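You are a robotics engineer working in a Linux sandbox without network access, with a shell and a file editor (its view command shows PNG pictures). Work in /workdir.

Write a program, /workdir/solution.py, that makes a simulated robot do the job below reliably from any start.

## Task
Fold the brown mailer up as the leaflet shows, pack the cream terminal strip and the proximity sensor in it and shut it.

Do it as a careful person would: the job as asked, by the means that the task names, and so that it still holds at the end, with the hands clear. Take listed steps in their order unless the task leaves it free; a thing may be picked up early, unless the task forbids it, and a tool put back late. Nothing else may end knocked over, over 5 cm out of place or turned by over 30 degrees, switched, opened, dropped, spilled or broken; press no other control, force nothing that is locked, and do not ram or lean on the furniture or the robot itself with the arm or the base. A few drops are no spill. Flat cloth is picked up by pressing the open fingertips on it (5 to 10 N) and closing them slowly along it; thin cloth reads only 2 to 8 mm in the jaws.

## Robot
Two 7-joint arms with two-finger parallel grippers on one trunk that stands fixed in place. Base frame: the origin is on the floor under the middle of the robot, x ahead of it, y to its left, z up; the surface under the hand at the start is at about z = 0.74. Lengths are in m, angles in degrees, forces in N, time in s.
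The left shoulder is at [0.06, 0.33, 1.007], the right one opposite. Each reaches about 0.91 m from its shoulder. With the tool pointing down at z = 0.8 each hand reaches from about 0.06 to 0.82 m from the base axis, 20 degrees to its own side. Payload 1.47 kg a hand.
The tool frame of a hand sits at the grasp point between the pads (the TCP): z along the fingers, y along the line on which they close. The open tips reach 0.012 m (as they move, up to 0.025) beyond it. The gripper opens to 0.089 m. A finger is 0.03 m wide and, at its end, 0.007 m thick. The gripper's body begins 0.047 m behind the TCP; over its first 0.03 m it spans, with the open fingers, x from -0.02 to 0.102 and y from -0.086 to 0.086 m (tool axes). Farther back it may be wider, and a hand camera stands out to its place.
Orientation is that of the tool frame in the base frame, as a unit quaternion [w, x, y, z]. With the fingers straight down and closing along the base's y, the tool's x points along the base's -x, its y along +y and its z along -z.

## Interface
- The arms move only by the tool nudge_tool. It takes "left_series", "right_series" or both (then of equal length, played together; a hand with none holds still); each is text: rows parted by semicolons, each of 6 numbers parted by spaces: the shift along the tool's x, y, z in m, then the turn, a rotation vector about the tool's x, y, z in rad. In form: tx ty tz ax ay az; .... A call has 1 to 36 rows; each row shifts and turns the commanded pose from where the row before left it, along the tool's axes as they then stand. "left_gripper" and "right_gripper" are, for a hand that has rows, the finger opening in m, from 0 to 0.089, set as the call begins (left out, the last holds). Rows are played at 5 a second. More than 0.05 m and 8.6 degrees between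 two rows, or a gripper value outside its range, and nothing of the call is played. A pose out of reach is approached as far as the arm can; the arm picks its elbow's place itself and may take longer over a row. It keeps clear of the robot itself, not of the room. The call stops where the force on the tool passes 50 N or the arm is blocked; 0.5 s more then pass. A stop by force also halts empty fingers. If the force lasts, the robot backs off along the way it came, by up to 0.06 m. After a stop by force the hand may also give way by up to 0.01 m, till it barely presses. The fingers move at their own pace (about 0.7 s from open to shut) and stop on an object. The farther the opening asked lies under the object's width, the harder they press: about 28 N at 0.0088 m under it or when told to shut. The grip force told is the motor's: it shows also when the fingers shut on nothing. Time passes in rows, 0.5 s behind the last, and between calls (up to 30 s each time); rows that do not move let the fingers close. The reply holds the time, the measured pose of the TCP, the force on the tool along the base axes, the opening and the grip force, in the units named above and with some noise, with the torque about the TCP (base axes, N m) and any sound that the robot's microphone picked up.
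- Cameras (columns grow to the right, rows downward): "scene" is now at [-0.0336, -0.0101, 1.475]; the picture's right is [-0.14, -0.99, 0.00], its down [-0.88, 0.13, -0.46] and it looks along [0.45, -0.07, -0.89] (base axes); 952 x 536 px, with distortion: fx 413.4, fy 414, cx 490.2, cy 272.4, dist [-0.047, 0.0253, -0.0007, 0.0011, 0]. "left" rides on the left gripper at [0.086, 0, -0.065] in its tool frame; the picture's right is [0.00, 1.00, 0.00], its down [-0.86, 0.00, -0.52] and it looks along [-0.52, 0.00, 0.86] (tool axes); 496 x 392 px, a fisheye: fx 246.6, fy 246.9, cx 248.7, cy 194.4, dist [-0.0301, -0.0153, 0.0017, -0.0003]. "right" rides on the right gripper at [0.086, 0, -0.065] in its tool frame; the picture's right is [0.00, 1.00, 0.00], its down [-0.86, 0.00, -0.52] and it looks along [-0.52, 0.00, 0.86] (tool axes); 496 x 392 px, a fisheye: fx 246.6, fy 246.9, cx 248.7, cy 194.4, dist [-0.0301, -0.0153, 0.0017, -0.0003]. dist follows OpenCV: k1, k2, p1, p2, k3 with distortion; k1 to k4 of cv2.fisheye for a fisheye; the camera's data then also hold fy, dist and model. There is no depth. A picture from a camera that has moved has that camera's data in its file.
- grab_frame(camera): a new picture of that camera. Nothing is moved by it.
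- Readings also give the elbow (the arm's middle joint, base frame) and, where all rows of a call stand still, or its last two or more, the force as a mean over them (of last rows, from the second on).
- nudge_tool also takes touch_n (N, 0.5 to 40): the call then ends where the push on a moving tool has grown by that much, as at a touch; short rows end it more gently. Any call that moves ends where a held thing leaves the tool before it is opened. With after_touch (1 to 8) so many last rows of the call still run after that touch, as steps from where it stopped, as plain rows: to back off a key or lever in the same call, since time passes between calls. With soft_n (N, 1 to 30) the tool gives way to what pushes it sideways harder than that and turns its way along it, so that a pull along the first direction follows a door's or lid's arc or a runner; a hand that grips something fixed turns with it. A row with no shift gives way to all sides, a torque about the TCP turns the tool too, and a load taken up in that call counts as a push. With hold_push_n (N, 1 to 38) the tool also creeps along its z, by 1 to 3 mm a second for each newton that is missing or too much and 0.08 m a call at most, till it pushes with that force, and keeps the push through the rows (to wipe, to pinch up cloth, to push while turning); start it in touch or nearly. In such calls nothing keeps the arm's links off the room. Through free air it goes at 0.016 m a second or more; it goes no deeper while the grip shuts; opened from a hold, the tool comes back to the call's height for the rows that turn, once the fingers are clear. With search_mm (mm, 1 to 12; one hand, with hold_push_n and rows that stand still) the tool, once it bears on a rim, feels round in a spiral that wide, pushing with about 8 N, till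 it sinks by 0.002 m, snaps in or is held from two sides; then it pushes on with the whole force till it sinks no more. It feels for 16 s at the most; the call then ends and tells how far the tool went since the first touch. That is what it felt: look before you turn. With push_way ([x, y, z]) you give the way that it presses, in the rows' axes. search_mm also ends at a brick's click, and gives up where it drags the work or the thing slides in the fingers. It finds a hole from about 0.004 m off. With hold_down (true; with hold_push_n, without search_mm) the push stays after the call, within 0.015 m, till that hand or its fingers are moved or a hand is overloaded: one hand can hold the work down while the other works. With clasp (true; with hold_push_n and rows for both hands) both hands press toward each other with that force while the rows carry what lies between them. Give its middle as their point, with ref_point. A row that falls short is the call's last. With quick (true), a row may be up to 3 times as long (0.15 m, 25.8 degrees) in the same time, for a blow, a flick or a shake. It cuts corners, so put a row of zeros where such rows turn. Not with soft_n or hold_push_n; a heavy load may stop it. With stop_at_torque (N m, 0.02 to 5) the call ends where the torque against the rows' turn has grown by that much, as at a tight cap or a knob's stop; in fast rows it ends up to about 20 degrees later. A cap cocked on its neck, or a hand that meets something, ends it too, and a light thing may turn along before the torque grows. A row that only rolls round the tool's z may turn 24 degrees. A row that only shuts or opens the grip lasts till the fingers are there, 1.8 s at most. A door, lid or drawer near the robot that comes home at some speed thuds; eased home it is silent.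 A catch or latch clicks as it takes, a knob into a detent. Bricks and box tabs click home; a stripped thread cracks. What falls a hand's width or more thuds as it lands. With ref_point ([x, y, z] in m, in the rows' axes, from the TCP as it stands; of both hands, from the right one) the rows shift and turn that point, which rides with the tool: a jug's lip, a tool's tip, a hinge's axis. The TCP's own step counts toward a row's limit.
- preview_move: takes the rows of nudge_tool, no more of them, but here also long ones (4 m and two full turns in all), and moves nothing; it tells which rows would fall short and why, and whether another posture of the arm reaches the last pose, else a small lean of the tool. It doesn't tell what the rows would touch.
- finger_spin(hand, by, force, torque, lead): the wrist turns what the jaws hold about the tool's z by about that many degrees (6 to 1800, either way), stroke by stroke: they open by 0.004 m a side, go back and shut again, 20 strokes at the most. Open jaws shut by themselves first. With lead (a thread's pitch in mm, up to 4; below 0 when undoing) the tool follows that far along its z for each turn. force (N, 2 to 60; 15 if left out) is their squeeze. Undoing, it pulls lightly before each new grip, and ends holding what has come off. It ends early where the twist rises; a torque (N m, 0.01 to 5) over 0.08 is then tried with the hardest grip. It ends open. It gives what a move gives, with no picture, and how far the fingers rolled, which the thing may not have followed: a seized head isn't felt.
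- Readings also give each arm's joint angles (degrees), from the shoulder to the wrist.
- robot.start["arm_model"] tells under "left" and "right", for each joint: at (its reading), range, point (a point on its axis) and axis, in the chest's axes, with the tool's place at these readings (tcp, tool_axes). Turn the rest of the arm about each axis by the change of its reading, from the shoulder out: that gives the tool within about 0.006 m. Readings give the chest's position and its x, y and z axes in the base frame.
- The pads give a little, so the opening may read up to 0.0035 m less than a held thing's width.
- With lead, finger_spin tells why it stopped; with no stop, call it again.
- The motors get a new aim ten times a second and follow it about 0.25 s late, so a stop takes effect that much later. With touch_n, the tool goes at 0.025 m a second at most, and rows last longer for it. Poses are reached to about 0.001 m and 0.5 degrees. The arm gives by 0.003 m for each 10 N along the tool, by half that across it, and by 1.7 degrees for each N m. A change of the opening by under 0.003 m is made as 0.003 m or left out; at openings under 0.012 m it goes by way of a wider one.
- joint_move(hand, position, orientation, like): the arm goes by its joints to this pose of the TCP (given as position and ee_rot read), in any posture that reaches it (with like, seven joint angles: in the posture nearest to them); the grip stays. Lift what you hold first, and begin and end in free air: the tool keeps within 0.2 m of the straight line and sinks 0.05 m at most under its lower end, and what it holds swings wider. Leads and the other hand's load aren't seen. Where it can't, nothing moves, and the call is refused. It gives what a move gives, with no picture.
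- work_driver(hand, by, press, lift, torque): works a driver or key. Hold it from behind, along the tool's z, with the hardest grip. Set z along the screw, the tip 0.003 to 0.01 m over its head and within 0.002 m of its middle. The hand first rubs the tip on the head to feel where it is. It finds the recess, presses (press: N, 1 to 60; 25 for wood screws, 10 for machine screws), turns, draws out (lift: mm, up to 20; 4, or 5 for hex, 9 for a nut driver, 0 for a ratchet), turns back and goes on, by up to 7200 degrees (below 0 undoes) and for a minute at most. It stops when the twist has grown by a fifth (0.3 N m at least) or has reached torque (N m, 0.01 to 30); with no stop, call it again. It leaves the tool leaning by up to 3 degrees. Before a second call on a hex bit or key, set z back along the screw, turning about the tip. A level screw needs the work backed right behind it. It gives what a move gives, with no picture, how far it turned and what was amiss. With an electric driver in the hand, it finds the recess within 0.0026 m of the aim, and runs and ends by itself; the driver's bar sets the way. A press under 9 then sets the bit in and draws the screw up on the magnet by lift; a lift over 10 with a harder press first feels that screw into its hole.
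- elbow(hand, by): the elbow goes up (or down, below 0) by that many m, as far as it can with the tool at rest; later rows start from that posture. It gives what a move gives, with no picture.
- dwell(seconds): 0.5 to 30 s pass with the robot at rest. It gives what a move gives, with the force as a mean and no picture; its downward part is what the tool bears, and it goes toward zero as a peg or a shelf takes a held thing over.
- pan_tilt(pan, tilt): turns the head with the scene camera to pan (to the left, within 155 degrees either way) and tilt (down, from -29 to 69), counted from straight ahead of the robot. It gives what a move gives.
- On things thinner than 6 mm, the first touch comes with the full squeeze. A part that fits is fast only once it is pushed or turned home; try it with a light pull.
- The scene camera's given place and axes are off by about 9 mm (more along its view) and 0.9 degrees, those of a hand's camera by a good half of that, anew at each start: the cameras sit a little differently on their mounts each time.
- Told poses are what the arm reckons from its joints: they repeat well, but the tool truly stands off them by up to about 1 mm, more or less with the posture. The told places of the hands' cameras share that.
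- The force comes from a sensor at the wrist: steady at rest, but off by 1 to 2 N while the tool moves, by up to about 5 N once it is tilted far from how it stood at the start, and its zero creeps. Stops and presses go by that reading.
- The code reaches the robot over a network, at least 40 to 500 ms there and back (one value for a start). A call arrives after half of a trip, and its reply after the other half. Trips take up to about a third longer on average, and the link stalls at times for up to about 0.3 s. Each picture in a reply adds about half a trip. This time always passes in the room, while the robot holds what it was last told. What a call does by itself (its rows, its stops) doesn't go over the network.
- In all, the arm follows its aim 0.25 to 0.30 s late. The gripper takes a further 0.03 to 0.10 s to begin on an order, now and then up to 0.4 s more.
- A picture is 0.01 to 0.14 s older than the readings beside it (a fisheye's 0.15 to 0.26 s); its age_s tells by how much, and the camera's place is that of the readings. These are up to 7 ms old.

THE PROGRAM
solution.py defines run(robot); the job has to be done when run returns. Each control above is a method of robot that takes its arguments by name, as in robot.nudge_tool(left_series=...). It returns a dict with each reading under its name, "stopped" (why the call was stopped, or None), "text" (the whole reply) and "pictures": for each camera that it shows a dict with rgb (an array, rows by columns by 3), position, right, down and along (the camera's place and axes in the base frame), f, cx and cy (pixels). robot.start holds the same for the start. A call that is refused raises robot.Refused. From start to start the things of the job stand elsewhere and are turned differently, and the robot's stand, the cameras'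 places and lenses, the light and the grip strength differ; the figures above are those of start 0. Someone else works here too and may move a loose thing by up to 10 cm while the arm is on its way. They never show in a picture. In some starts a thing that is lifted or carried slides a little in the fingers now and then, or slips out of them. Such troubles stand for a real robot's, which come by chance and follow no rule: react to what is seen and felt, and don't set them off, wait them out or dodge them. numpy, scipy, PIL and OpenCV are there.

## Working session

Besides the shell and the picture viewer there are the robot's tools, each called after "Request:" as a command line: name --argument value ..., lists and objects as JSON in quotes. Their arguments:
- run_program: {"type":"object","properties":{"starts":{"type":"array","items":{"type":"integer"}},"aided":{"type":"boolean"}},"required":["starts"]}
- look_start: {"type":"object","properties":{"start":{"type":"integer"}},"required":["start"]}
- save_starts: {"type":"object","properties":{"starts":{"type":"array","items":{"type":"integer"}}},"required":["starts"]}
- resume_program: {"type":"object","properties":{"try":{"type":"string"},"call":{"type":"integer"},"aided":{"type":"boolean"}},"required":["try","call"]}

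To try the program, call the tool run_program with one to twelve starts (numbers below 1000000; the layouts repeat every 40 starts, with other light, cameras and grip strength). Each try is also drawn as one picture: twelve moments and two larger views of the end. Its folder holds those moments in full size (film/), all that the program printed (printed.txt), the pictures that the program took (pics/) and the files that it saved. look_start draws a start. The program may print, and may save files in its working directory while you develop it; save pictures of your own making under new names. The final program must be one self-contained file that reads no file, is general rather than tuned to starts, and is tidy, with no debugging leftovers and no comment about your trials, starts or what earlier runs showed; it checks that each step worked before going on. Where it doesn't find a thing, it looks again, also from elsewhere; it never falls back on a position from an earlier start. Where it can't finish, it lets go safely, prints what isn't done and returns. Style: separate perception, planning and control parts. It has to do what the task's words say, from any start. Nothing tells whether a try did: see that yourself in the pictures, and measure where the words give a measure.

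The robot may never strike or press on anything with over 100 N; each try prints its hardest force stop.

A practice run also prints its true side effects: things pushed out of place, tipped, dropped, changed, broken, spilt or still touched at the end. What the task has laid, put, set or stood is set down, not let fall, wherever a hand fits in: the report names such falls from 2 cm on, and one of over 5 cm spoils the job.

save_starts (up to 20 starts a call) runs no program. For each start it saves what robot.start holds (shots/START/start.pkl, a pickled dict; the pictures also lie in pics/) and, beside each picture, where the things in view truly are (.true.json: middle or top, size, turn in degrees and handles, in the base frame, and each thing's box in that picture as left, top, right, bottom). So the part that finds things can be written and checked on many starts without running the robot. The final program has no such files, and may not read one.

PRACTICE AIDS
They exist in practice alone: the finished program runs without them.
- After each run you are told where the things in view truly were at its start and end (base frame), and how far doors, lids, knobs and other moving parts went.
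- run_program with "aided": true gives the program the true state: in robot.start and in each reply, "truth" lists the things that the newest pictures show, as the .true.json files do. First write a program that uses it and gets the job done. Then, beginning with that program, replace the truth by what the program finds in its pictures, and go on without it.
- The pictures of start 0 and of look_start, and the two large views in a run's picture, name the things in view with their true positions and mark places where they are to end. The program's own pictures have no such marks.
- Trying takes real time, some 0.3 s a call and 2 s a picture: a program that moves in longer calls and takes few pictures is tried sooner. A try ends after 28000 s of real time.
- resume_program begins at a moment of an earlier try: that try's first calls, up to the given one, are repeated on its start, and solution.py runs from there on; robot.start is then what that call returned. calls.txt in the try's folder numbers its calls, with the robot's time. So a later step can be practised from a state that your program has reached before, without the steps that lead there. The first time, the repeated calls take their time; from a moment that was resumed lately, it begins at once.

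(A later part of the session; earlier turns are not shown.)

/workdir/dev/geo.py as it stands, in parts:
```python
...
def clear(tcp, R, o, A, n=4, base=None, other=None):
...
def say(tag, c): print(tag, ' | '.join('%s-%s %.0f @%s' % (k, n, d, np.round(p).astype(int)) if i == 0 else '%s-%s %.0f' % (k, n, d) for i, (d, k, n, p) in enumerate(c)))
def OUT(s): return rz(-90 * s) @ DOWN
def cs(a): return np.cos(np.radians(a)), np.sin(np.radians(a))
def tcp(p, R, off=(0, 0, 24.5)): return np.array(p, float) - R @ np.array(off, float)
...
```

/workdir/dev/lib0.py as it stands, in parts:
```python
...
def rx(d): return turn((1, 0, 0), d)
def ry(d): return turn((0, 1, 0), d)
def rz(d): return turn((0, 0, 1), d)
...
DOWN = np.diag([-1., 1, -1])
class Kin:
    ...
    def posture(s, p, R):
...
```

```bash
cd /workdir; cat dev/lib2.py; echo ------; cat dev/s1.py; echo ------; cat dev/s2.py; echo ------; cat dev/s3.py; echo ------; cat dev/e.py
```

```text
HAND = {1: 'left', -1: 'right'}
def OUT(s): return rz(-90 * s) @ DOWN
def cs(a): return np.cos(np.radians(a)), np.sin(np.radians(a))
def way_of(g, M, h, d): return [float(v) for v in g.cmd[h][1].T @ M.R @ unit(d)]
def ang(rep):
    T = tr(rep); return {v: T['brown mailer ' + k]['now'] for k, v in SHORT.items() if 'brown mailer ' + k in T}
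def note(g, M, tag, h=None, off=(0, 0, .0245), keys=None):
    A = ang(g.last); m = tr(g.last).get('brown mailer')
    s = '%-8s' % tag
    if h: s += ' p%s f%s' % (where(g, M, h, off), M.R.T @ g.F(h))
    if m: s += ' c%s y%.0f t%.0f' % (M.R.T @ (np.array(m['centre']) - M.o) * 1000, m['yaw'] + 90, m['tilt'])
    print(s, ' '.join('%s=%.1f' % (k, v) for k, v in A.items() if (k in keys if keys else abs(v) > 1.5)))
PIV = {'front wall': (-56.5, 0), 'back wall': (56.5, 0), 'left outer wall': (0, 93.3), 'right outer wall': (0, -93.3)}
def locate(g):
    T = tr(g.r.grab_frame(camera='scene'))
    a, b = [], []
    for k, v in PIV.items():
        if 'brown mailer ' + k in T: a.append(v); b.append(T['brown mailer ' + k]['pivot'][:2])
    if 'brown mailer' in T: a.append((0, 0)); b.append(T['brown mailer']['centre'][:2])
    a = np.array(a) / 1000; b = np.array(b); a0 = a - a.mean(0); b0 = b - b.mean(0)
    yaw = np.degrees(np.arctan2((a0[:, 0] * b0[:, 1] - a0[:, 1] * b0[:, 0]).sum(), (a0 * b0).sum()))
    if len(a) < 4:
        ax = [np.degrees(np.arctan2(T['brown mailer ' + k]['axis'][1], T['brown mailer ' + k]['axis'][0])) - d for k, d in (('front wall', 90), ('back wall', -90), ('left outer wall', 0), ('right outer wall', 180)) if 'brown mailer ' + k in T]
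        yaw = np.mean([(v + 180) % 360 - 180 for v in ax])
    M = Frame.__new__(Frame); M.R = rz(yaw); M.o = np.r_[b.mean(0) - M.R[:2, :2] @ a.mean(0), 0.74]
    M.ang = {v: T['brown mailer ' + k]['now'] for k, v in SHORT.items() if 'brown mailer ' + k in T}
    print('locate', M.o[:2] * 1000, '%.1f' % yaw, len(a), ' '.join('%s=%.1f' % (k, v) for k, v in M.ang.items() if abs(v) > 1.5))
    return M
TIP = (0, 0, .0245)
def lin(a, b, step): return np.linspace(a, b, int(np.ceil(abs(b - a) / step)) + 1)[1:]
def unhold(g, h, d=0.03):
    p, R = g.pose(h); g.cmd[h] = p, R
    g.go(h, [(p - R[:, 2] * d, R)])
------

def lift_base(g, M, s=1):
    A, B = HAND[s], HAND[-s]
    o = 0.04
    g.grip(B, 0); g.grip(A, o)
    H = rx(s * 20) @ ry(32) @ OUT(-s)
    W = ry(-5) @ OUT(s); off = [0, -s * o / 2, tiplen(o)]
    y = s * 26
    g.jump(B, M.tip((100, -s * 40, 130), H))
    g.jump(A, at(M, (-125, y, 100), W, off))
    hold(g, M, B, 97, s * 10, H, 25, z=8)
    note(g, M, 'held', B)
    g.go(A, [at(M, (-124, y, 12), W, off)])
    g.go(A, [at(M, (-124, y, -5), W, off)], step=0.002, touch_n=2)
    z0 = where(g, M, A, off)[2]
    g.go(A, [at(M, (-117.5, y, z0 + .3), W, off)], step=0.002)
    N = 5
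    g.play({A: [g.cmd[A]] * 5}, hold_push_n=N, push_way=way_of(g, M, A, (1, 0, 0))); note(g, M, 'seat', A, off)
    def pt(a, r=173.5):
        c, sn = cs(a); return M.R @ np.array([-r * c, 0, r * sn]) / 1000
    for a0, a1, n in ((0, 10, 10), (10, 24, 11), (24, 38, 10), (38, 52, 10), (52, 66, 10)):
        p, R = g.cmd[A]; c, sn = cs((a0 + a1) / 2 + 4)
        g.play({A: [(p + pt(a) - pt(a0), R) for a in np.linspace(a0, a1, n + 1)[1:]]}, hold_push_n=N, push_way=way_of(g, M, A, (c, 0, -sn)))
        note(g, M, 'up %d' % a1, A, off)
    p, R = g.cmd[A]; c, sn = cs(58)
    g.play({A: [(p + pt(a) - pt(66), R) for a in np.linspace(66, 46, 10)[1:]]}, hold_push_n=3, push_way=way_of(g, M, A, (c, 0, -sn))); note(g, M, 'back', A, off)
    g.cmd[A] = g.pose(A)
    g.shift(A, M.R @ [-0.02, 0, 0.005]); note(g, M, 'free', A, off)
------

def over_front(g, M, s, top=141):
    A = HAND[s]; o = 0.04
    W = rx(-s * 10) @ ry(-5) @ OUT(s); off = [0, -s * o / 2, tiplen(o)]; y = -s * 18
    def pt(a, r=46):
        c, sn = cs(a); return at(M, (-56.5 - max(r * c, 61 * c) - 1.5 * sn, y, 1.5 + r * sn - 1.5 * c), W, off)
    g.go(A, [at(M, (-108, y, 90), W, off), at(M, (-108, y, 34), W, off)], grip=o)
    g.play({A: [pt(a) for a in lin(45, top, 4)] + [pt(top)] * 2}); note(g, M, 'front', A, off)
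    g.wait(14); note(g, M, 'w', A, off)
    g.play({A: [pt(a) for a in lin(top, 90, 5)] + [at(M, (-72, y, 50), W, off), at(M, (-75, y, 75), W, off), at(M, (-75, y, 100), W, off)]}); note(g, M, 'rest', A, off)

def over_back(g, M, s, top=141):
    A = HAND[s]; y = s * 0
    def pt(a, r, lean, t=8):
        c, sn = cs(a); return at(M, (56.5 + r * c + t * sn, y, 1.5 + r * sn - min(t * c, 4 * c)), rx(-s * 10) @ ry(lean) @ OUT(s), TIP)
    W = rx(-s * 10) @ OUT(s)
    def edge(a, lean):
        c, sn = cs(a); return at(M, (56.5 + 229.5 * c + 13, y, 229.5 * sn - 26), rx(-s * 10) @ ry(lean) @ OUT(s), TIP)
    g.go(A, [at(M, (-75, y, 250), W, TIP), at(M, (215, y, 250), W, TIP), edge(46, 0)], grip=0)
    g.play({A: [edge(a, max(0, a - 70) / 2) for a in lin(46, 100, 3)]}); note(g, M, 'edge', A)
    g.go(A, [pt(106, 180, 24), pt(106, 120, 24)], step=0.008); note(g, M, 'mid', A)
    g.go(A, [pt(106, 52, 24)], step=0.008); note(g, M, 'low', A)
    g.play({A: [pt(a, 52, 24 - (a - 106) / 2, 8 - (a - 106) / 12) for a in lin(106, top, 3)]}); note(g, M, 'top', A)
    g.wait(14); note(g, M, 'w', A)
    g.play({A: [pt(a, 52, 24 - (a - 106) / 2, 8 - (a - 106) / 12) for a in lin(top, 106, 4)] + [pt(a, 52 + (106 - a), 24 + (106 - a) * .7) for a in lin(106, 76, 4)]}); note(g, M, 'rest', A)
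------

def pinch_front(g, M, s, y=25, lean=20, be=90):
    A = HAND[s]
    def pin(be, r):
        c, sn = cs(be); return at(M, (-56.5 - r * c, s * y, 1.5 + r * sn), ry(be - 90) @ rx(-s * lean) @ OUT(s), TIP)
    f = M.ang.get('F', 83)
    g.go(A, [pin(f, 110)], grip=0.03)
    g.go(A, [pin(f, 30)], step=0.015)
    g.grip(A, 0); note(g, M, 'pinch', A)
    g.go(A, [pin(be, 29.5)], rot=3); note(g, M, 'hold', A)
    return pin

def fold_ear(g, M, s, e, top=140):
    # e=-1 front, +1 back
    A = HAND[s]
    def pt(a, r=38):
        c, sn = cs(a)
        fore = e * (10 - 25 * np.clip(a, 0, 140) / 140)
        R = ry(fore) @ rx(-s * 30) @ OUT(s)
        n = np.array([e * c, s * sn, 0])
        t = 1.5 + abs(n @ R[:, 0]) * 15 + abs(n @ R[:, 1]) * 7
        p = np.array([e * (56.5 - r * sn), s * (90 + r * c), 17]) + t * n
        return at(M, p, R, TIP)
    p, R = pt(-25)
    out = M.R @ [0, s * .05, .04]
    g.go(A, [(p + out + [0, 0, .03], R), (p + out, R)], grip=0)
    g.go(A, [(p, R)], step=.015, touch_n=6); note(g, M, 'behind', A)
    a0 = -25
    for a1 in (45, 90, top):
        g.play({A: [pt(a) for a in lin(a0, a1, 6)]}, touch_n=12); note(g, M, 'ear %d' % a1, A); a0 = a1
    g.wait(12); note(g, M, 'w', A)
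    g.play({A: [pt(a) for a in lin(top, 55, 8)]}); note(g, M, 'rest', A)
    g.shift(A, out + [0, 0, .03])

def carry(g, M, s, o, yaw):
    A = HAND[s]; p, R = g.cmd[A]
    N = Frame.__new__(Frame); N.o = np.r_[o, 0.74]; N.R = rz(yaw)
    T = N.R @ M.R.T; up = np.array([0, 0, .003])
    q = N.o + T @ (p - M.o)
    g.go(A, [(p + up, R), (q + up, T @ R), (q, T @ R)], step=0.01, rot=3); note(g, N, 'carried', A)
    return N
------

def run(robot):
    g = Rig(robot); g.quiet = True
    M = locate(g)
    s = 1; A, B = HAND[s], HAND[-s]
    g.shift(A, [0, 0, 0.001])
    carry(g, M, s, (0.47, -0.04), 0)
    M = locate(g)
    fold_ear(g, M, -s, -1, 148)
    fold_ear(g, M, -s, 1, 148)
    locate(g)
```

```bash
cd /workdir; cat dev/geo.py | cut -c1-220; echo -----; cat dev/cam.py
```

```text
import numpy as np, cv2
exec(open('/workdir/dev/lib0.py').read().split('class Kin')[0])
def _side(s):
    n = 'l' if s > 0 else 'r'
    m = lambda P: [(x, s * y) for x, y in P]
    return {
     n + 'fe': ('F', (0, s * 90), (s, 0), m([(-59.5, 90), (-59.5, 140), (-99, 140), (-113, 117), (-116, 90)])),
     n + 'be': ('B', (0, s * 90), (s, 0), m([(59.5, 90), (59.5, 140), (99, 140), (113, 117), (116, 90)])),
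     n + 'o': ('base', (0, s * 93.3), (s, 0), m([(-56, 93.3), (56, 93.3), (56, 156.3), (-56, 156.3)])),
     n + 't': (n + 'o', (0, s * 156.3), (s, 0), m([(-54, 156.3), (54, 156.3), (54, 163.2), (-54, 163.2)])),
     n + 'i': (n + 't', (0, s * 163.2), (s, 0), m([(-52, 163.2), (52, 163.2), (49, 223), (-49, 223)])),
     n + 'w': ('lid', (0, s * 82), (s, 0), m([(123, 82), (220, 82), (202, 134), (158, 134)]))}
PAN = {'base': (None, None, None, [(-56.5, -93.3), (56.5, -93.3), (56.5, 93.3), (-56.5, 93.3)]),
       'F': ('base', (-56.5, 0), (0, 1), [(-56.5, -90), (-117.3, -90), (-117.3, 90), (-56.5, 90)]),
       'B': ('base', (56.5, 0), (0, -1), [(56.5, -90), (119.3, -90), (119.3, 90), (56.5, 90)]),
       'lid': ('B', (119.3, 0), (0, -1), [(119.3, -82), (229, -82), (229, 82), (119.3, 82)]),
       'tuck': ('lid', (229, 0), (0, -1), [(229, -78), (275, -78), (286, -66), (286, 66), (275, 78), (229, 78)]),
       **_side(1), **_side(-1)}
def poses(A, base=None):
    T = {'base': base or (np.eye(3), np.zeros(3))}
    for k, (par, pv, ax, _) in PAN.items():
        if par:
            R, t = T[par]; Q = turn((*ax, 0), A.get(k, 0)); c = np.array([*pv, 1.5])
            T[k] = R @ Q, t + R @ (c - Q @ c)
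    return T
def _box(x, y, z, st=3.):
    g = [np.linspace(a, b, int(abs(b - a) / st) + 2) for a, b in (x, y, z)]
    G = np.stack(np.meshgrid(*g, indexing='ij'), -1); m = np.ones(G.shape[:3], bool); m[1:-1, 1:-1, 1:-1] = False
    return G[m]
def _prism(poly, ax, w, st=3.):
    out = []
    for a, b in zip(poly, poly[1:] + poly[:1]):
        a, b = np.array(a, float), np.array(b, float)
        for u in np.linspace(0, 1, int(np.linalg.norm(b - a) / st) + 2):
            p = a + u * (b - a)
            for v in np.linspace(-w, w, int(2 * w / st) + 2): out.append((p[0], v, p[1]) if ax == 'y' else (v, p[0], p[1]))
    return np.array(out)
def _cyl(r, z0, z1):
    return np.array([(r * np.cos(a), r * np.sin(a), z) for a in np.linspace(0, 6.28, 48) for z in np.arange(z0, z1, 5.)])
def tipl(o): return 24.5 + (np.sqrt(55**2 - (o / 2 - 9)**2) - np.sqrt(55**2 - 81))
_G = {}
def gripper(o):
    if o in _G: return _G[o]
    L = tipl(o); h = o / 2; u = o / 89.
    f = _prism([(h, L), (h + 4, L), (h + 7, L - 4), (h + 7, L - 10), (h + 12.5, L - 10), (h + 12.5, L - 40), (h, L - 40)], 'x', 15, 2.)
    el = (50 + 36 * np.sin(u * 1.5), -36 - 28 * u ** 1.5)
    k = _prism([(h + 2, L - 40), (h + 13, L - 40), (h + 24, L - 54 + 4 * u), el, (el[0], el[1] - 11), (45, -47 - 30 * u), (8 + 25 * u, -47)], 'x', 14)
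    mir = np.array([1, -1, 1])
    _G[o] = {'f+': f, 'f-': f * mir, 'link': np.vstack([k, k * mir]),
        'body': np.vstack([_box((-25, 25), (-50, 50), (-47, -80), 4), _box((-33, 33), (-50, 50), (-80, -150), 5)]),
        'block': _box((-57, -32), (-19, 19), (-118, -77)),
        'cam': np.vstack([_prism([(70, -73), (88, -63), (95, -63), (109, -85), (89, -96)], 'y', 20), _prism([(35, -123), (80, -94), (74, -85), (35, -110)], 'y', 15)]),
        'wrist': np.vstack([_cyl(40, -192, -150), _cyl(46, -290, -192)])}
    return _G[o]
def pdist(P, poly):
    poly = np.array(poly, float); q = P[:, :2]; d = np.full(len(P), 1e9); ins = np.ones(len(P), bool)
    e = np.roll(poly, -1, 0) - poly; sg = np.sign((poly[:, 0] * e[:, 1] - poly[:, 1] * e[:, 0]).sum())
    for a, v in zip(poly, e):
        w = q - a; t = np.clip(w @ v / (v @ v), 0, 1); d = np.minimum(d, np.linalg.norm(w - t[:, None] * v, axis=1))
        ins &= sg * (v[0] * w[:, 1] - v[1] * w[:, 0]) >= 0
    dz = abs(P[:, 2] - 1.5) - 1.5
    return np.where(ins, dz, np.hypot(d, np.maximum(dz, 0)))
def world(tcp, R, o): return {k: v @ R.T + tcp for k, v in gripper(o).items()}
def clear(tcp, R, o, A, n=4, base=None, other=None):
    T = poses(A, base); out = []
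    for k, P in world(tcp, R, o).items():
        out.append((P[:, 2].min(), k, 'table', P[P[:, 2].argmin()]))
        for name, (Q, t) in T.items():
            d = pdist((P - t) @ Q, PAN[name][3]); i = d.argmin(); out.append((d[i], k, name, P[i]))
        if other is not None:
            from scipy.spatial import cKDTree
            d = cKDTree(np.vstack(list(world(*other).values()))).query(P)[0]; out.append((d.min(), k, 'other', P[d.argmin()]))
    out.sort(key=lambda v: v[0]); return out[:n]
def say(tag, c): print(tag, ' | '.join('%s-%s %.0f @%s' % (k, n, d, np.round(p).astype(int)) if i == 0 else '%s-%s %.0f' % (k, n, d) for i, (d, k, n, p) in enumerate(c)))
def OUT(s): return rz(-90 * s) @ DOWN
def cs(a): return np.cos(np.radians(a)), np.sin(np.radians(a))
def tcp(p, R, off=(0, 0, 24.5)): return np.array(p, float) - R @ np.array(off, float)
def draw(name, scenes):
    rows = []
    for A, hands in scenes:
        ims = []
        for ex, ey in (((0, -1, 0), (-1, 0, 0)), ((0, -1, 0), (0, 0, -1)), ((1, 0, 0), (0, 0, -1))):
            im = np.full((400, 480, 3), 255, np.uint8); B = np.array([ex, ey]).T; c = np.array([240, 200 if ey[2] == 0 else 380])
            for h in hands:
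                for k, P in world(*h).items():
                    q = (P @ B + c).astype(int); q = q[(q[:, 0] >= 0) & (q[:, 0] < 480) & (q[:, 1] >= 0) & (q[:, 1] < 400)]; im[q[:, 1], q[:, 0]] = (90, 90, 90) if k[0] != 'f' else (200, 0, 0)
            for k, (Q, t) in poses(A).items():
                P = np.c_[PAN[k][3], np.full(len(PAN[k][3]), 1.5)] @ Q.T + t
                cv2.polylines(im, [(P @ B + c).astype(np.int32)], True, (0, 100, 200), 1, cv2.LINE_AA)
            ims.append(im)
        rows.append(np.hstack(ims))
    cv2.imwrite(name, np.vstack(rows))
-----
import numpy as np, cv2, pickle
def project(pic, P):
    P=np.asarray(P,float); d=P-pic['position']
    x=d@pic['right']; y=d@pic['down']; z=d@pic['along']; k=pic['dist']
    if pic['model']=='fisheye':
        r=np.hypot(x,y)+1e-12; t=np.arctan2(r,z); t2=t*t
        s=t*(1+t2*(k[0]+t2*(k[1]+t2*(k[2]+t2*k[3]))))/r
        u,v=x*s,y*s
    else:
        a,b=x/z,y/z; r2=a*a+b*b; s=1+r2*(k[0]+r2*(k[1]+r2*k[4]))
        u=a*s+2*k[2]*a*b+k[3]*(r2+2*a*a); v=b*s+k[2]*(r2+2*b*b)+2*k[3]*a*b
    return np.stack([u*pic['f']+pic['cx'],v*pic['fy']+pic['cy']],-1)
def plane_view(pic, origin, ex, ey, ur, vr, res):
    u=np.arange(ur[0],ur[1],res*np.sign(ur[1]-ur[0])); v=np.arange(vr[0],vr[1],res*np.sign(vr[1]-vr[0]))
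    U,V=np.meshgrid(u,v)
    P=np.asarray(origin)+U[...,None]*np.asarray(ex)+V[...,None]*np.asarray(ey)
    m=project(pic,P).astype(np.float32)
    return cv2.remap(np.ascontiguousarray(pic['rgb'][...,::-1]),m[...,0],m[...,1],cv2.INTER_CUBIC),u,v
def grid(im,u,v,step=0.01,lab=5):
    im=im.copy(); ov=im.copy()
    for k in range(int(np.ceil(u.min()/step)),int(u.max()/step)+1):
        i=int(np.argmin(abs(u-k*step))); cv2.line(ov,(i,0),(i,len(v)),(0,255,255) if k%lab==0 else (255,255,255),1)
        if k%lab==0: cv2.putText(im,'%d'%round(k*step*1000),(i+2,12),0,.45,(0,255,0),1); cv2.putText(ov,'%d'%round(k*step*1000),(i+2,12),0,.45,(0,255,0),1)
    for k in range(int(np.ceil(v.min()/step)),int(v.max()/step)+1):
        i=int(np.argmin(abs(v-k*step))); cv2.line(ov,(0,i),(len(u),i),(0,255,255) if k%lab==0 else (255,255,255),1)
        if k%lab==0: cv2.putText(im,'%d'%round(k*step*1000),(2,i-2),0,.45,(0,255,0),1); cv2.putText(ov,'%d'%round(k*step*1000),(2,i-2),0,.45,(0,255,0),1)
    return cv2.addWeighted(im,.8,ov,.2,0)
def gam(im,g=0.7): return (255*(im/255.)**g).astype(np.uint8)
```

View /workdir/start0/pics/000_scene.png

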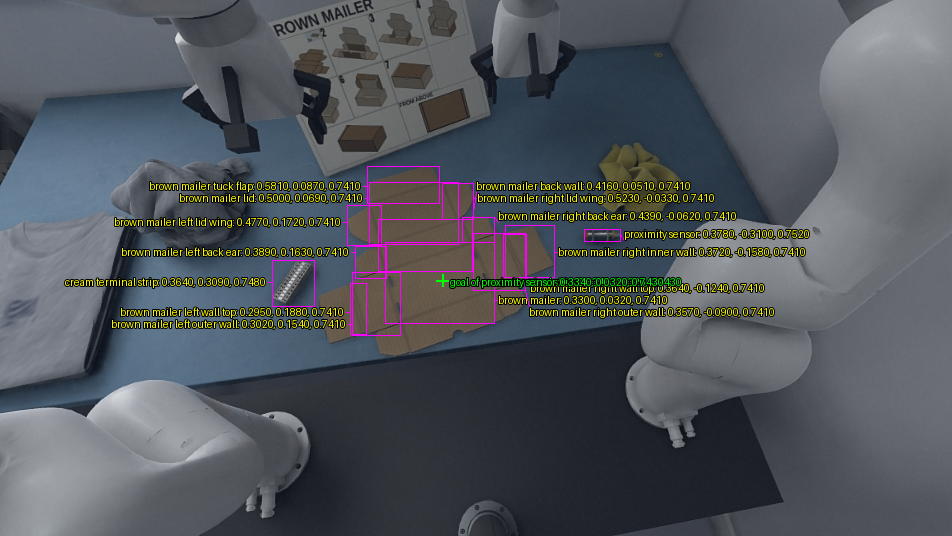

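```bash
cd /workdir; ls v | head -100; ls runs/026_start6 runs/026_start6/film; cat runs/026_start6/printed.txt | cut -c1-250; tail -32 runs/026_start6/calls.txt | cut -c1-160; sed -n '/^def run/,$p' runs/022_start6/solution.py; sed -n '/^def run/,$p' runs/021_start6/solution.py
```

```text
a.png
b.png
c.png
d.png
leafs.png
m0.png
m1.png
m2.png
m3.png
m4.png
runs/026_start6:
calls.txt
film
film.png
pics
printed.txt
solution.py

runs/026_start6/film:
00_230s.png
01_243s.png
02_265s.png
03_283s.png
04_304s.png
05_320s.png
06_320s.png
07_322s.png
08_322s.png
09_326s.png
10_352s.png
11_364s.png
locate [384.6 -53. ] -3.3 5 F=89.9 B=78.5
carried  p[-57.3  26.8  32.6] f[0.1 0.2 0. ] c[-1.  1.  2.] y0 t0 F=89.9 B=77.8
locate [469.2 -39.2] 0.0 5 F=89.9 B=77.8
behind   p[ -85.9 -117.3   17.2] f[-0.5 -0.6  0.1] c[ 0.8 -0.8  2. ] y0 t0 F=89.8 B=77.1
ear 45   p[ -40.6 -127.5   17.5] f[-1.9 -1.1 -0.2] c[1.8 0.2 2. ] y1 t0 F=89.6 B=76.7 rfe=37.1
ear 90   p[ -18.2 -104.3   17.3] f[-0.7 -1.8 -0.4] c[0.8 0.2 2. ] y0 t0 F=89.8 B=76.4 rfe=90.4
ear 148  p[-26.3 -64.2  17.2] f[ 0.2 -1.1 -0.3] c[-0.2 -0.8  2. ] y0 t0 F=89.9 B=76.2 rfe=148.3
w        p[-26.  -64.4  17.4] f[ 0.6 -1.  -0.5] c[-0.2 -0.8  2. ] y0 t0 F=89.9 B=76.1 rfe=147.9
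rest     p[ -35.  -125.2   18.1] f[-0.1 -0.3 -0.4] c[ 0.8 -0.8  2. ] y0 t0 F=89.8 B=75.8 rfe=88.1
behind   p[  87.5 -126.6   25.7] f[ 0.6 -0.5  1.7] c[-0.2  0.2  2. ] y0 t0 F=90.0 B=74.4 rfe=88.1
ear 45   p[  84.  -125.5   26.7] f[ 0.7 -1.4  3. ] c[-0.2  0.2  2. ] y0 t0 F=90.1 B=75.6 rfe=88.1
Traceback (most recent call last):
  File "solution.py", line 319, in run
    fold_ear(g, M, -s, 1, 148)
    ~~~~~~~~^^^^^^^^^^^^^^^^^^
  File "solution.py", line 298, in fold_ear
    g.play({A: [pt(a) for a in lin(a0, a1, 6)]}, touch_n=12); note(g, M, 'ear %d' % a1, A); a0 = a1
    ~~~~~~^^^^^^^^^^^^^^^^^^^^^^^^^^^^^^^^^^^^^^^^^^^^^^^^^^
  File "solution.py", line 104, in play
    rep = s.take(s.r.nudge_tool(**a, **kw))
                 ~~~~~~~~~~~~~~^^^^^^^^^^^
Refused: row 1 steps farther than a row can; nothing moved
84 269.0 s nudge_tool
85 269.2 s grab_frame
86 274.1 s nudge_tool
87 279.2 s nudge_tool
88 283.2 s nudge_tool
89 285.7 s nudge_tool
90 289.1 s nudge_tool
91 303.8 s dwell
92 308.2 s nudge_tool
93 312.5 s nudge_tool
94 313.9 s nudge_tool
95 314.1 s grab_frame
96 316.1 s nudge_tool
97 318.9 s nudge_tool
98 320.4 s nudge_tool
99 321.7 s nudge_tool
100 321.9 s grab_frame
101 322.2 s grab_frame
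102 323.3 s nudge_tool
103 326.2 s nudge_tool
104 326.4 s grab_frame
105 327.8 s nudge_tool
106 331.1 s nudge_tool
107 334.4 s nudge_tool
108 336.7 s nudge_tool
109 339.5 s nudge_tool
110 352.2 s dwell
111 355.3 s nudge_tool
112 356.7 s nudge_tool
113 358.8 s nudge_tool
114 362.1 s nudge_tool
115 363.8 s nudge_tool
def run(robot):
    g = Rig(robot); g.quiet = True
    M = Frame.__new__(Frame); M.o = np.array([.385, -.051, .74]); M.R = rz(-3)
    s = 1; A, B = HAND[s], HAND[-s]
    robot.grab_frame(camera='scene')
    off = (0, 0, .0245); y = s * 40
    def pin(th, be, r=33):
        c, sn = cs(th); c2, s2 = cs(be)
        return at(M, (56.5 - 113 * c - r * c2, y, 1.5 + 113 * sn + r * s2), ry(be - 90) @ rx(-s * 10) @ OUT(s), off)
    g.shift(A, [-.03, 0, .04])
    g.go(A, [pin(62.4, 63.5, 80)], grip=0.03)
    g.go(A, [pin(62.4, 63.5)], step=0.01); note(g, M, 'over', A)
    g.grip(A, 0); note(g, M, 'pinch %.4f' % g.last[A + '_opening'], A)
    p, R = g.pose(B); g.cmd[B] = p, R
    g.go(B, [(p - R[:, 2] * 0.03, R), (p + M.R @ [0.02, -s * .22, .15], R)]); note(g, M, 'alone', A)
    t0, b0 = 62.4, 63.5
    for t1, b1 in ((45, 65), (30, 70), (15, 80), (0, 90), (0, 110), (0, 90), (0, 70), (0, 60)):
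        g.play({A: [pin(t0 + (t1 - t0) * u, b0 + (b1 - b0) * u) for u in np.linspace(0, 1, 9)[1:]]}); note(g, M, '%d %d' % (t1, b1), A); print(g.last[A + '_wrist_torque']); t0, b0 = t1, b1
    g.grip(A, 0.03); note(g, M, 'open', A)
    g.go(A, [pin(0, 60, 100)])
    show(g.snap('scene', 'a'))
def run(robot):
    g = Rig(robot); g.quiet = True
    M = Frame.__new__(Frame); M.o = np.array([.385, -.051, .74]); M.R = rz(-3)
    s = 1; A, B = HAND[s], HAND[-s]
    robot.grab_frame(camera='scene')
    o = 0.06; W = ry(-10) @ OUT(s); off = [0, -s * o / 2, tiplen(o)]; y = s * 35
    def pt(a, depth=20):
        c, sn = cs(a); return at(M, (56.5 - 173.5 * c - 1.5 - depth * .17, y, 1.5 + 173.5 * sn - depth), W, off)
    def sh(t):
        a = ang(g.last); p = where(g, M, A, off); f = M.R.T @ g.F(A)
        print('%s B=%.1f F=%.1f f%s' % (t, a['B'], a['F'], f[[0, 2]]), end=' | ')
    g.go(A, [at(M, (-120, y, 130), W, off), at(M, (-120, y, 45), W, off), pt(20)], grip=o); sh('behind'); print()
    a0 = 20
    for top, hold_s, back in ((55, 0, 22), (70, 0, 30), (70, 20, 30), (90, 0, 40), (110, 0, 50), (110, 20, 50), (110, 0, 50)):
        g.play({A: [pt(a) for a in np.linspace(a0, top, int((top - a0) / 3) + 1)[1:]]})
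        if hold_s: sh(top); g.wait(hold_s)
        sh(top)
        m = (top * 2 + back) / 3
        g.play({A: [pt(a) for a in np.linspace(top, m, int((top - m) / 3) + 1)[1:]]}); sh('mid')
        g.play({A: [pt(a) for a in np.linspace(m, back, int((m - back) / 3) + 1)[1:]]}); sh('back'); a0 = back
        g.wait(5); print(ang(g.last)['B'])
    g.snap('scene', 'a')
```

View /workdir/v/leafs.png

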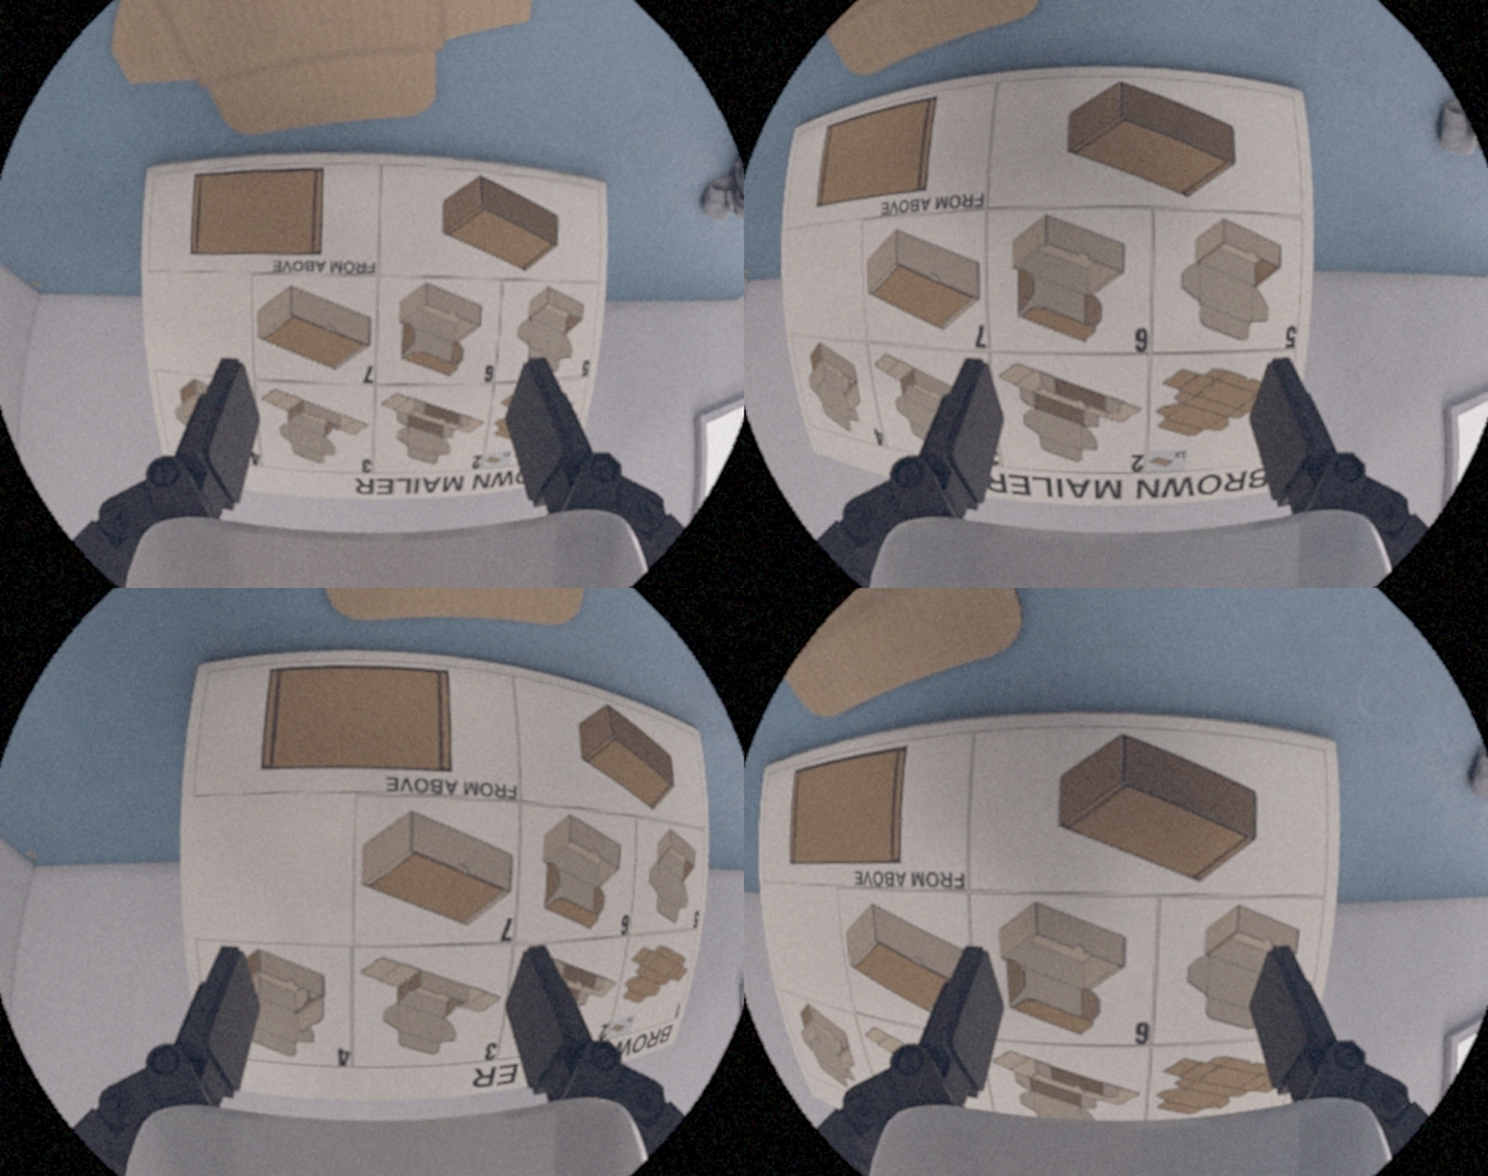

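View /workdir/runs/026_start6/film.png

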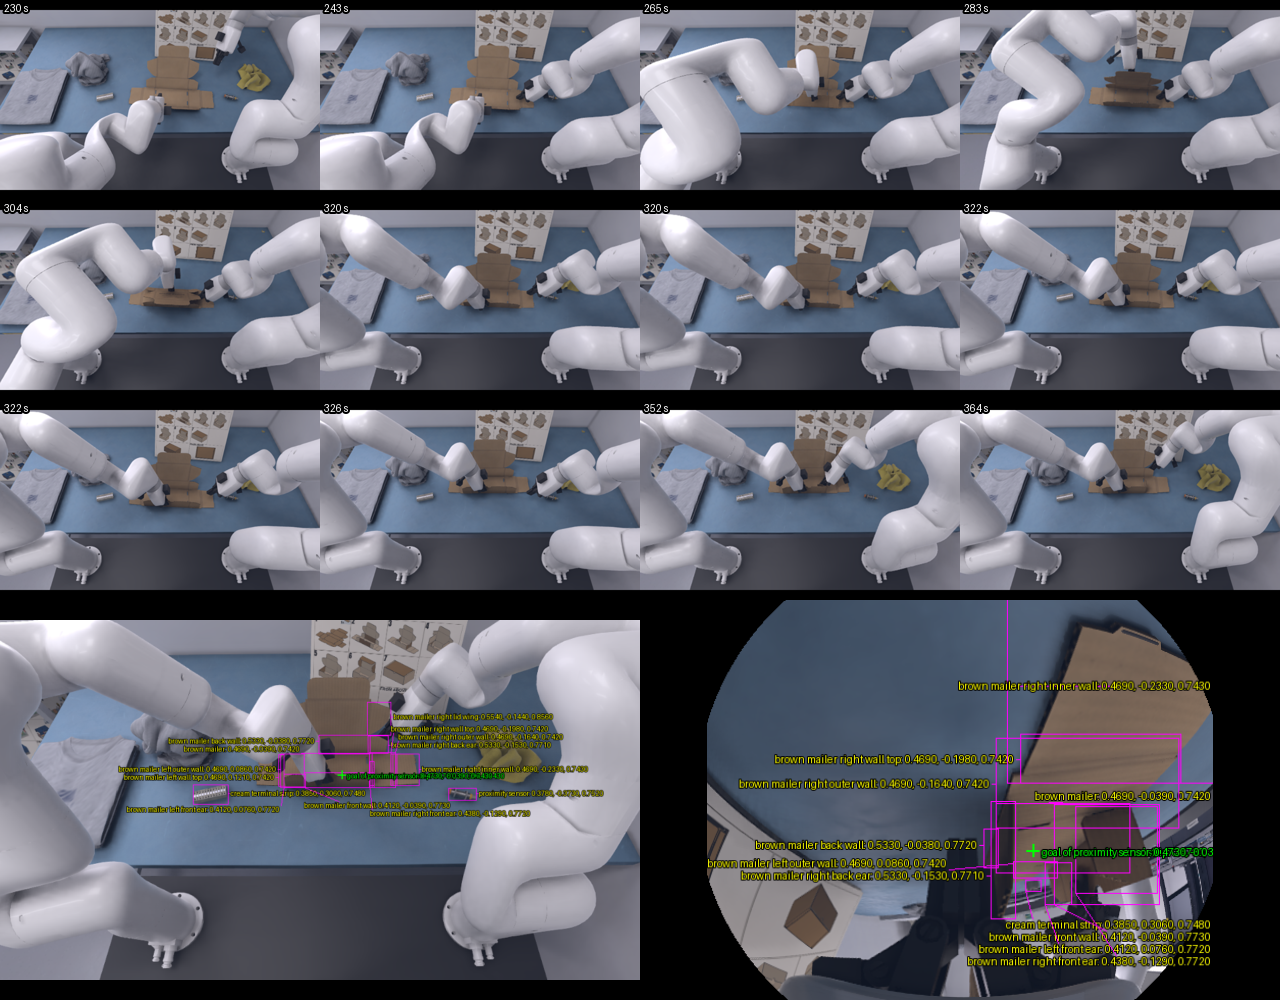

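```bash
cd /workdir; cat > /tmp/t1.py <<'E'
exec(open('dev/geo.py').read())
exec('class Kin'+open('dev/lib0.py').read().split('class Kin')[1].split('KNOWN')[0])
import pickle
st=pickle.load(open('shots/6/start.pkl','rb'))
K={h:Kin(st,h) for h in ('left','right')}
print(K['right'].lim.T)
def ear(s,e,a,lean,yaw,r=38,z=28,wall=90):
    c,sn=cs(a)
    R=rz(s*yaw)@rx(-s*lean)@DOWN
    n=np.array([e*c,s*sn,0]); d=np.array([-e*sn,s*c,0])
    W=ry(e*(90-wall))
    corners=[R@np.array([x,y,0]) for x in(-15,15) for y in(-4,4)]+[R@np.array([x,y,-4]) for x in(-15,15) for y in(-7,7)]
    k=min(corners,key=lambda v:v@(W@n))
    p=np.array([e*56.5,0,1.5])+W@(np.array([0,s*90,z])+r*d+1.5*n)-k
    return p,R
for s in(-1,):
  Lh=(tcp((-56.5,-s*25,31),rx(s*20)@OUT(-s)),rx(s*20)@OUT(-s),3)
  for e,wall in((-1,90),(1,77)):
    for lean in(45,55):
      for yaw in (0,15):
        print('e',e,'lean',lean,'yaw',yaw)
        for a in(-15,30,60,90,120,148):
            p,R=ear(s,e,a,lean,yaw,wall=wall)
            A=dict(F=90,B=77); A['r'+('f' if e<0 else 'b')+'e']=max(a,0)
            if e>0:A['rfe']=88
            c=clear(tcp(p,R),R,0,A,n=8,other=Lh)
            c=[v for v in c if not(v[1][0]=='f' and v[2]=='r'+('f' if e<0 else 'b')+'e')][:3]
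            q=K['right'].posture(np.array([.47,-.04,.74])+tcp(p,R)/1000,R)
            say('  %d %s q%s'%(a,p.round(),q.round()),c)
E
python3 /tmp/t1.py
```

```text
[[-175. -116. -175.   -3. -175.  -95. -175.]
 [ 175.  118.  175.  181.  175.  178.  175.]]
e -1 lean 45 yaw 0
  -15 [ -83. -119.   32.] q[ -5.   6.  10. 151.  72.  47. 122.] link-rfe 19 @[ -69 -152   55] | f+-F 28 | f--ro 28
  30 [ -54. -126.   27.] q[ -8.  11.  11. 146.  69.  47. 123.] f--ro 21 @[ -39 -129   24] | link-rfe 23 | f+-ro 24
  60 [ -39. -113.   27.] q[ -6.  13.  12. 143.  69.  46. 125.] f+-F 20 @[ -54 -110   30] | f--ro 21 | f--F 23
  90 [-34. -94.  27.] q[ -4.  14.  13. 141.  71.  44. 126.] f+-F 7 @[-48 -92  30] | f--F 8 | f--ro 21
  120 [ -8. -75.  27.] q[ -3.  18.  14. 136.  70.  43. 129.] link-rfe 20 @[-22 -94  64] | f--base 21 | f--ro 22
  148 [-20. -61.  27.] q[ -1.  16.  15. 138.  73.  42. 129.] link-rfe 14 @[-34 -80  64] | f--F 20 | f+-F 20
e -1 lean 45 yaw 15
  -15 [ -82. -120.   32.] q[ -0.   1.   9. 158.  90.  40. 122.] link-rfe 26 @[ -76 -152   59] | f--ro 29 | f--table 30
  30 [ -54. -123.   27.] q[ -2.   6.  10. 152.  88.  40. 122.] f--ro 21 @[ -40 -129   24] | f+-ro 24 | f--table 24
  60 [ -40. -109.   27.] q[ -1.   8.  11. 149.  89.  39. 123.] f+-F 13 @[ -53 -103   30] | f--F 15 | f--ro 21
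  90 [ -5. -98.  27.] q[ -1.  13.  12. 143.  87.  37. 126.] f--ro 21 @[   9 -105   24] | f--base 21 | link-rfe 23
  120 [ -9. -79.  27.] q[  2.  13.  13. 143.  90.  36. 126.] link-rfe 17 @[-28 -94  64] | f--base 21 | f--ro 22
  148 [-21. -65.  27.] q[  4.  12.  13. 144.  94.  35. 125.] link-rfe 8 @[-40 -82  62] | f--F 11 | f+-F 12
e -1 lean 55 yaw 0
  -15 [ -83. -119.   33.] q[-12.  12.   9. 149.  74.  56. 114.] link-rfe 20 @[ -69 -153   54] | link-table 27 | f--ro 28
  30 [ -54. -126.   26.] q[-14.  17.  11. 143.  72.  56. 115.] link-ri 17 @[ -40 -204   20] | f--ro 19 | link-table 20
  60 [ -39. -113.   26.] q[-12.  18.  12. 141.  73.  55. 116.] link-ri 17 @[ -25 -191   20] | f--ro 19 | link-table 20
  90 [-34. -94.  26.] q[-10.  19.  12. 140.  75.  53. 117.] f+-F 7 @[-48 -92  30] | f--F 8 | link-ri 17
  120 [ -8. -75.  26.] q[ -8.  22.  14. 135.  75.  52. 120.] link-ro 17 @[   6 -153   20] | link-rt 17 | f--base 19
  148 [-20. -61.  26.] q[ -6.  21.  14. 137.  78.  51. 119.] link-rfe 15 @[-34 -86  60] | link-ro 17 | f--base 19
e -1 lean 55 yaw 15
  -15 [ -82. -120.   33.] q[ -8.   6.   8. 157.  93.  51. 110.] link-table 27 @[ -88 -199   27] | link-rfe 27 | f--table 28
  30 [ -54. -122.   26.] q[ -9.  11.   9. 152.  92.  51. 111.] f--ro 19 @[ -43 -141   22] | link-ri 20 | link-table 20
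  60 [ -39. -109.   26.] q[ -7.  13.  10. 149.  93.  49. 112.] f+-F 13 @[ -53 -103   30] | f--F 15 | link-ri 17
  90 [ -5. -98.  26.] q[ -7.  17.  11. 143.  93.  48. 115.] link-ri 17 @[ -11 -177   20] | link-rt 18 | f--ro 19
  120 [ -9. -78.  26.] q[ -4.  17.  12. 143.  96.  47. 114.] link-ro 17 @[ -21 -156   20] | link-rt 17 | link-ri 18
  148 [-21. -65.  26.] q[ -1.  16.  12. 145. 100.  46. 113.] link-rfe 9 @[-41 -85  60] | f+-F 11 | f--F 11
e 1 lean 45 yaw 0
  -15 [  89. -119.   28.] q[-12.  30.  15. 117.  55.  48. 138.] link-rw -1 @[  80 -127  104] | body-rw -1 | link-rbe 16
  30 [  61. -126.   25.] q[-12.  26.  15. 123.  58.  47. 134.] link-rw 3 @[  75 -135  101] | body-rw 7 | link-rbe 18
  60 [  46. -113.   33.] q[-10.  23.  14. 126.  60.  47. 134.] body-rw 9 @[  71 -136  111] | link-rw 17 | f+-B 20
  90 [ 41. -94.  35.] q[ -8.  22.  15. 127.  62.  45. 135.] f+-B 7 @[ 56 -92  37] | f--B 8 | body-rw 12
  120 [ 15. -75.  34.] q[ -5.  20.  15. 132.  67.  44. 133.] f--rfe 7 @[  0 -90  33] | f+-rfe 7 | block-rw 9
  148 [ 27. -61.  31.] q[ -4.  22.  16. 129.  67.  42. 134.] block-rw -1 @[  84 -132  120] | body-rw 18 | f--rfe 18
e 1 lean 45 yaw 15
  -15 [  90. -123.   28.] q[-10.  25.  15. 125.  72.  38. 137.] link-rw -1 @[  79 -131  101] | body-rw 2 | link-rbe 14
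  30 [  59. -130.   25.] q[ -9.  21.  14. 131.  76.  39. 132.] link-rw 10 @[  71 -140  103] | body-rw 16 | link-rbe 18
  60 [  45. -116.   28.] q[ -7.  19.  14. 134.  79.  38. 131.] body-rw 15 @[  66 -137  114] | link-rbe 20 | link-rw 21
  90 [ 40. -98.  35.] q[ -4.  17.  14. 135.  81.  37. 132.] f+-B 12 @[ 55 -99  37] | f--B 15 | body-rw 22
  120 [ 15. -71.  34.] q[  1.  15.  13. 138.  87.  35. 130.] f--rfe -0 @[ -7 -93  42] | f+-rfe 9 | link-rfe 12
  148 [ 27. -57.  31.] q[  2.  18.  14. 135.  87.  34. 131.] f--rfe 11 @[  3 -88  49] | link-rfe 11 | block-rw 14
e 1 lean 55 yaw 0
  -15 [  89. -127.   18.] q[-17.  36.  15. 115.  61.  55. 129.] link-table 12 @[ 103 -205   12] | f--table 14 | link-rw 15
  30 [  61. -124.   25.] q[-16.  31.  15. 121.  63.  55. 126.] link-rw 12 @[  75 -145  100] | link-ri 15 | f--ro 17
  60 [  46. -113.   33.] q[-14.  28.  14. 124.  66.  55. 126.] body-rw 13 @[  71 -142  115] | link-rw 18 | f+-B 20
  90 [ 41. -94.  34.] q[-12.  27.  15. 126.  68.  54. 126.] f+-B 7 @[ 56 -92  36] | f--B 8 | body-rw 12
  120 [ 15. -75.  33.] q[ -9.  24.  14. 131.  73.  52. 123.] f+-rfe 6 @[  0 -90  44] | f--rfe 6 | block-rw 15
  148 [ 27. -61.  30.] q[ -8.  26.  15. 128.  73.  51. 124.] block-rw -1 @[  81 -133  104] | f--B 18 | f--rfe 18
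e 1 lean 55 yaw 15
  -15 [  90. -123.   30.] q[-14.  28.  14. 125.  80.  47. 125.] link-rw 7 @[  77 -141  105] | link-rbe 15 | body-rw 17
  30 [  60. -128.   25.] q[-13.  25.  13. 131.  82.  48. 121.] link-ri 15 @[  48 -206   18] | f--ro 17 | link-rbe 18
  60 [  45. -116.   33.] q[-11.  22.  13. 134.  85.  48. 121.] link-ri 23 @[  39 -196   26] | link-rbe 25 | f--ro 25
  90 [ 40. -98.  34.] q[ -8.  21.  13. 135.  88.  47. 121.] f+-B 12 @[ 55 -99  37] | f--B 14 | body-rw 25
  120 [ 15. -71.  33.] q[ -4.  19.  12. 139.  94.  46. 118.] f--rfe 0 @[ -6 -92  36] | f+-rfe 5 | link-rfe 10
  148 [ 27. -57.  30.] q[ -2.  21.  13. 136.  95.  44. 119.] f--rfe 9 @[  2 -92  43] | link-rfe 9 | f+-rfe 15
```

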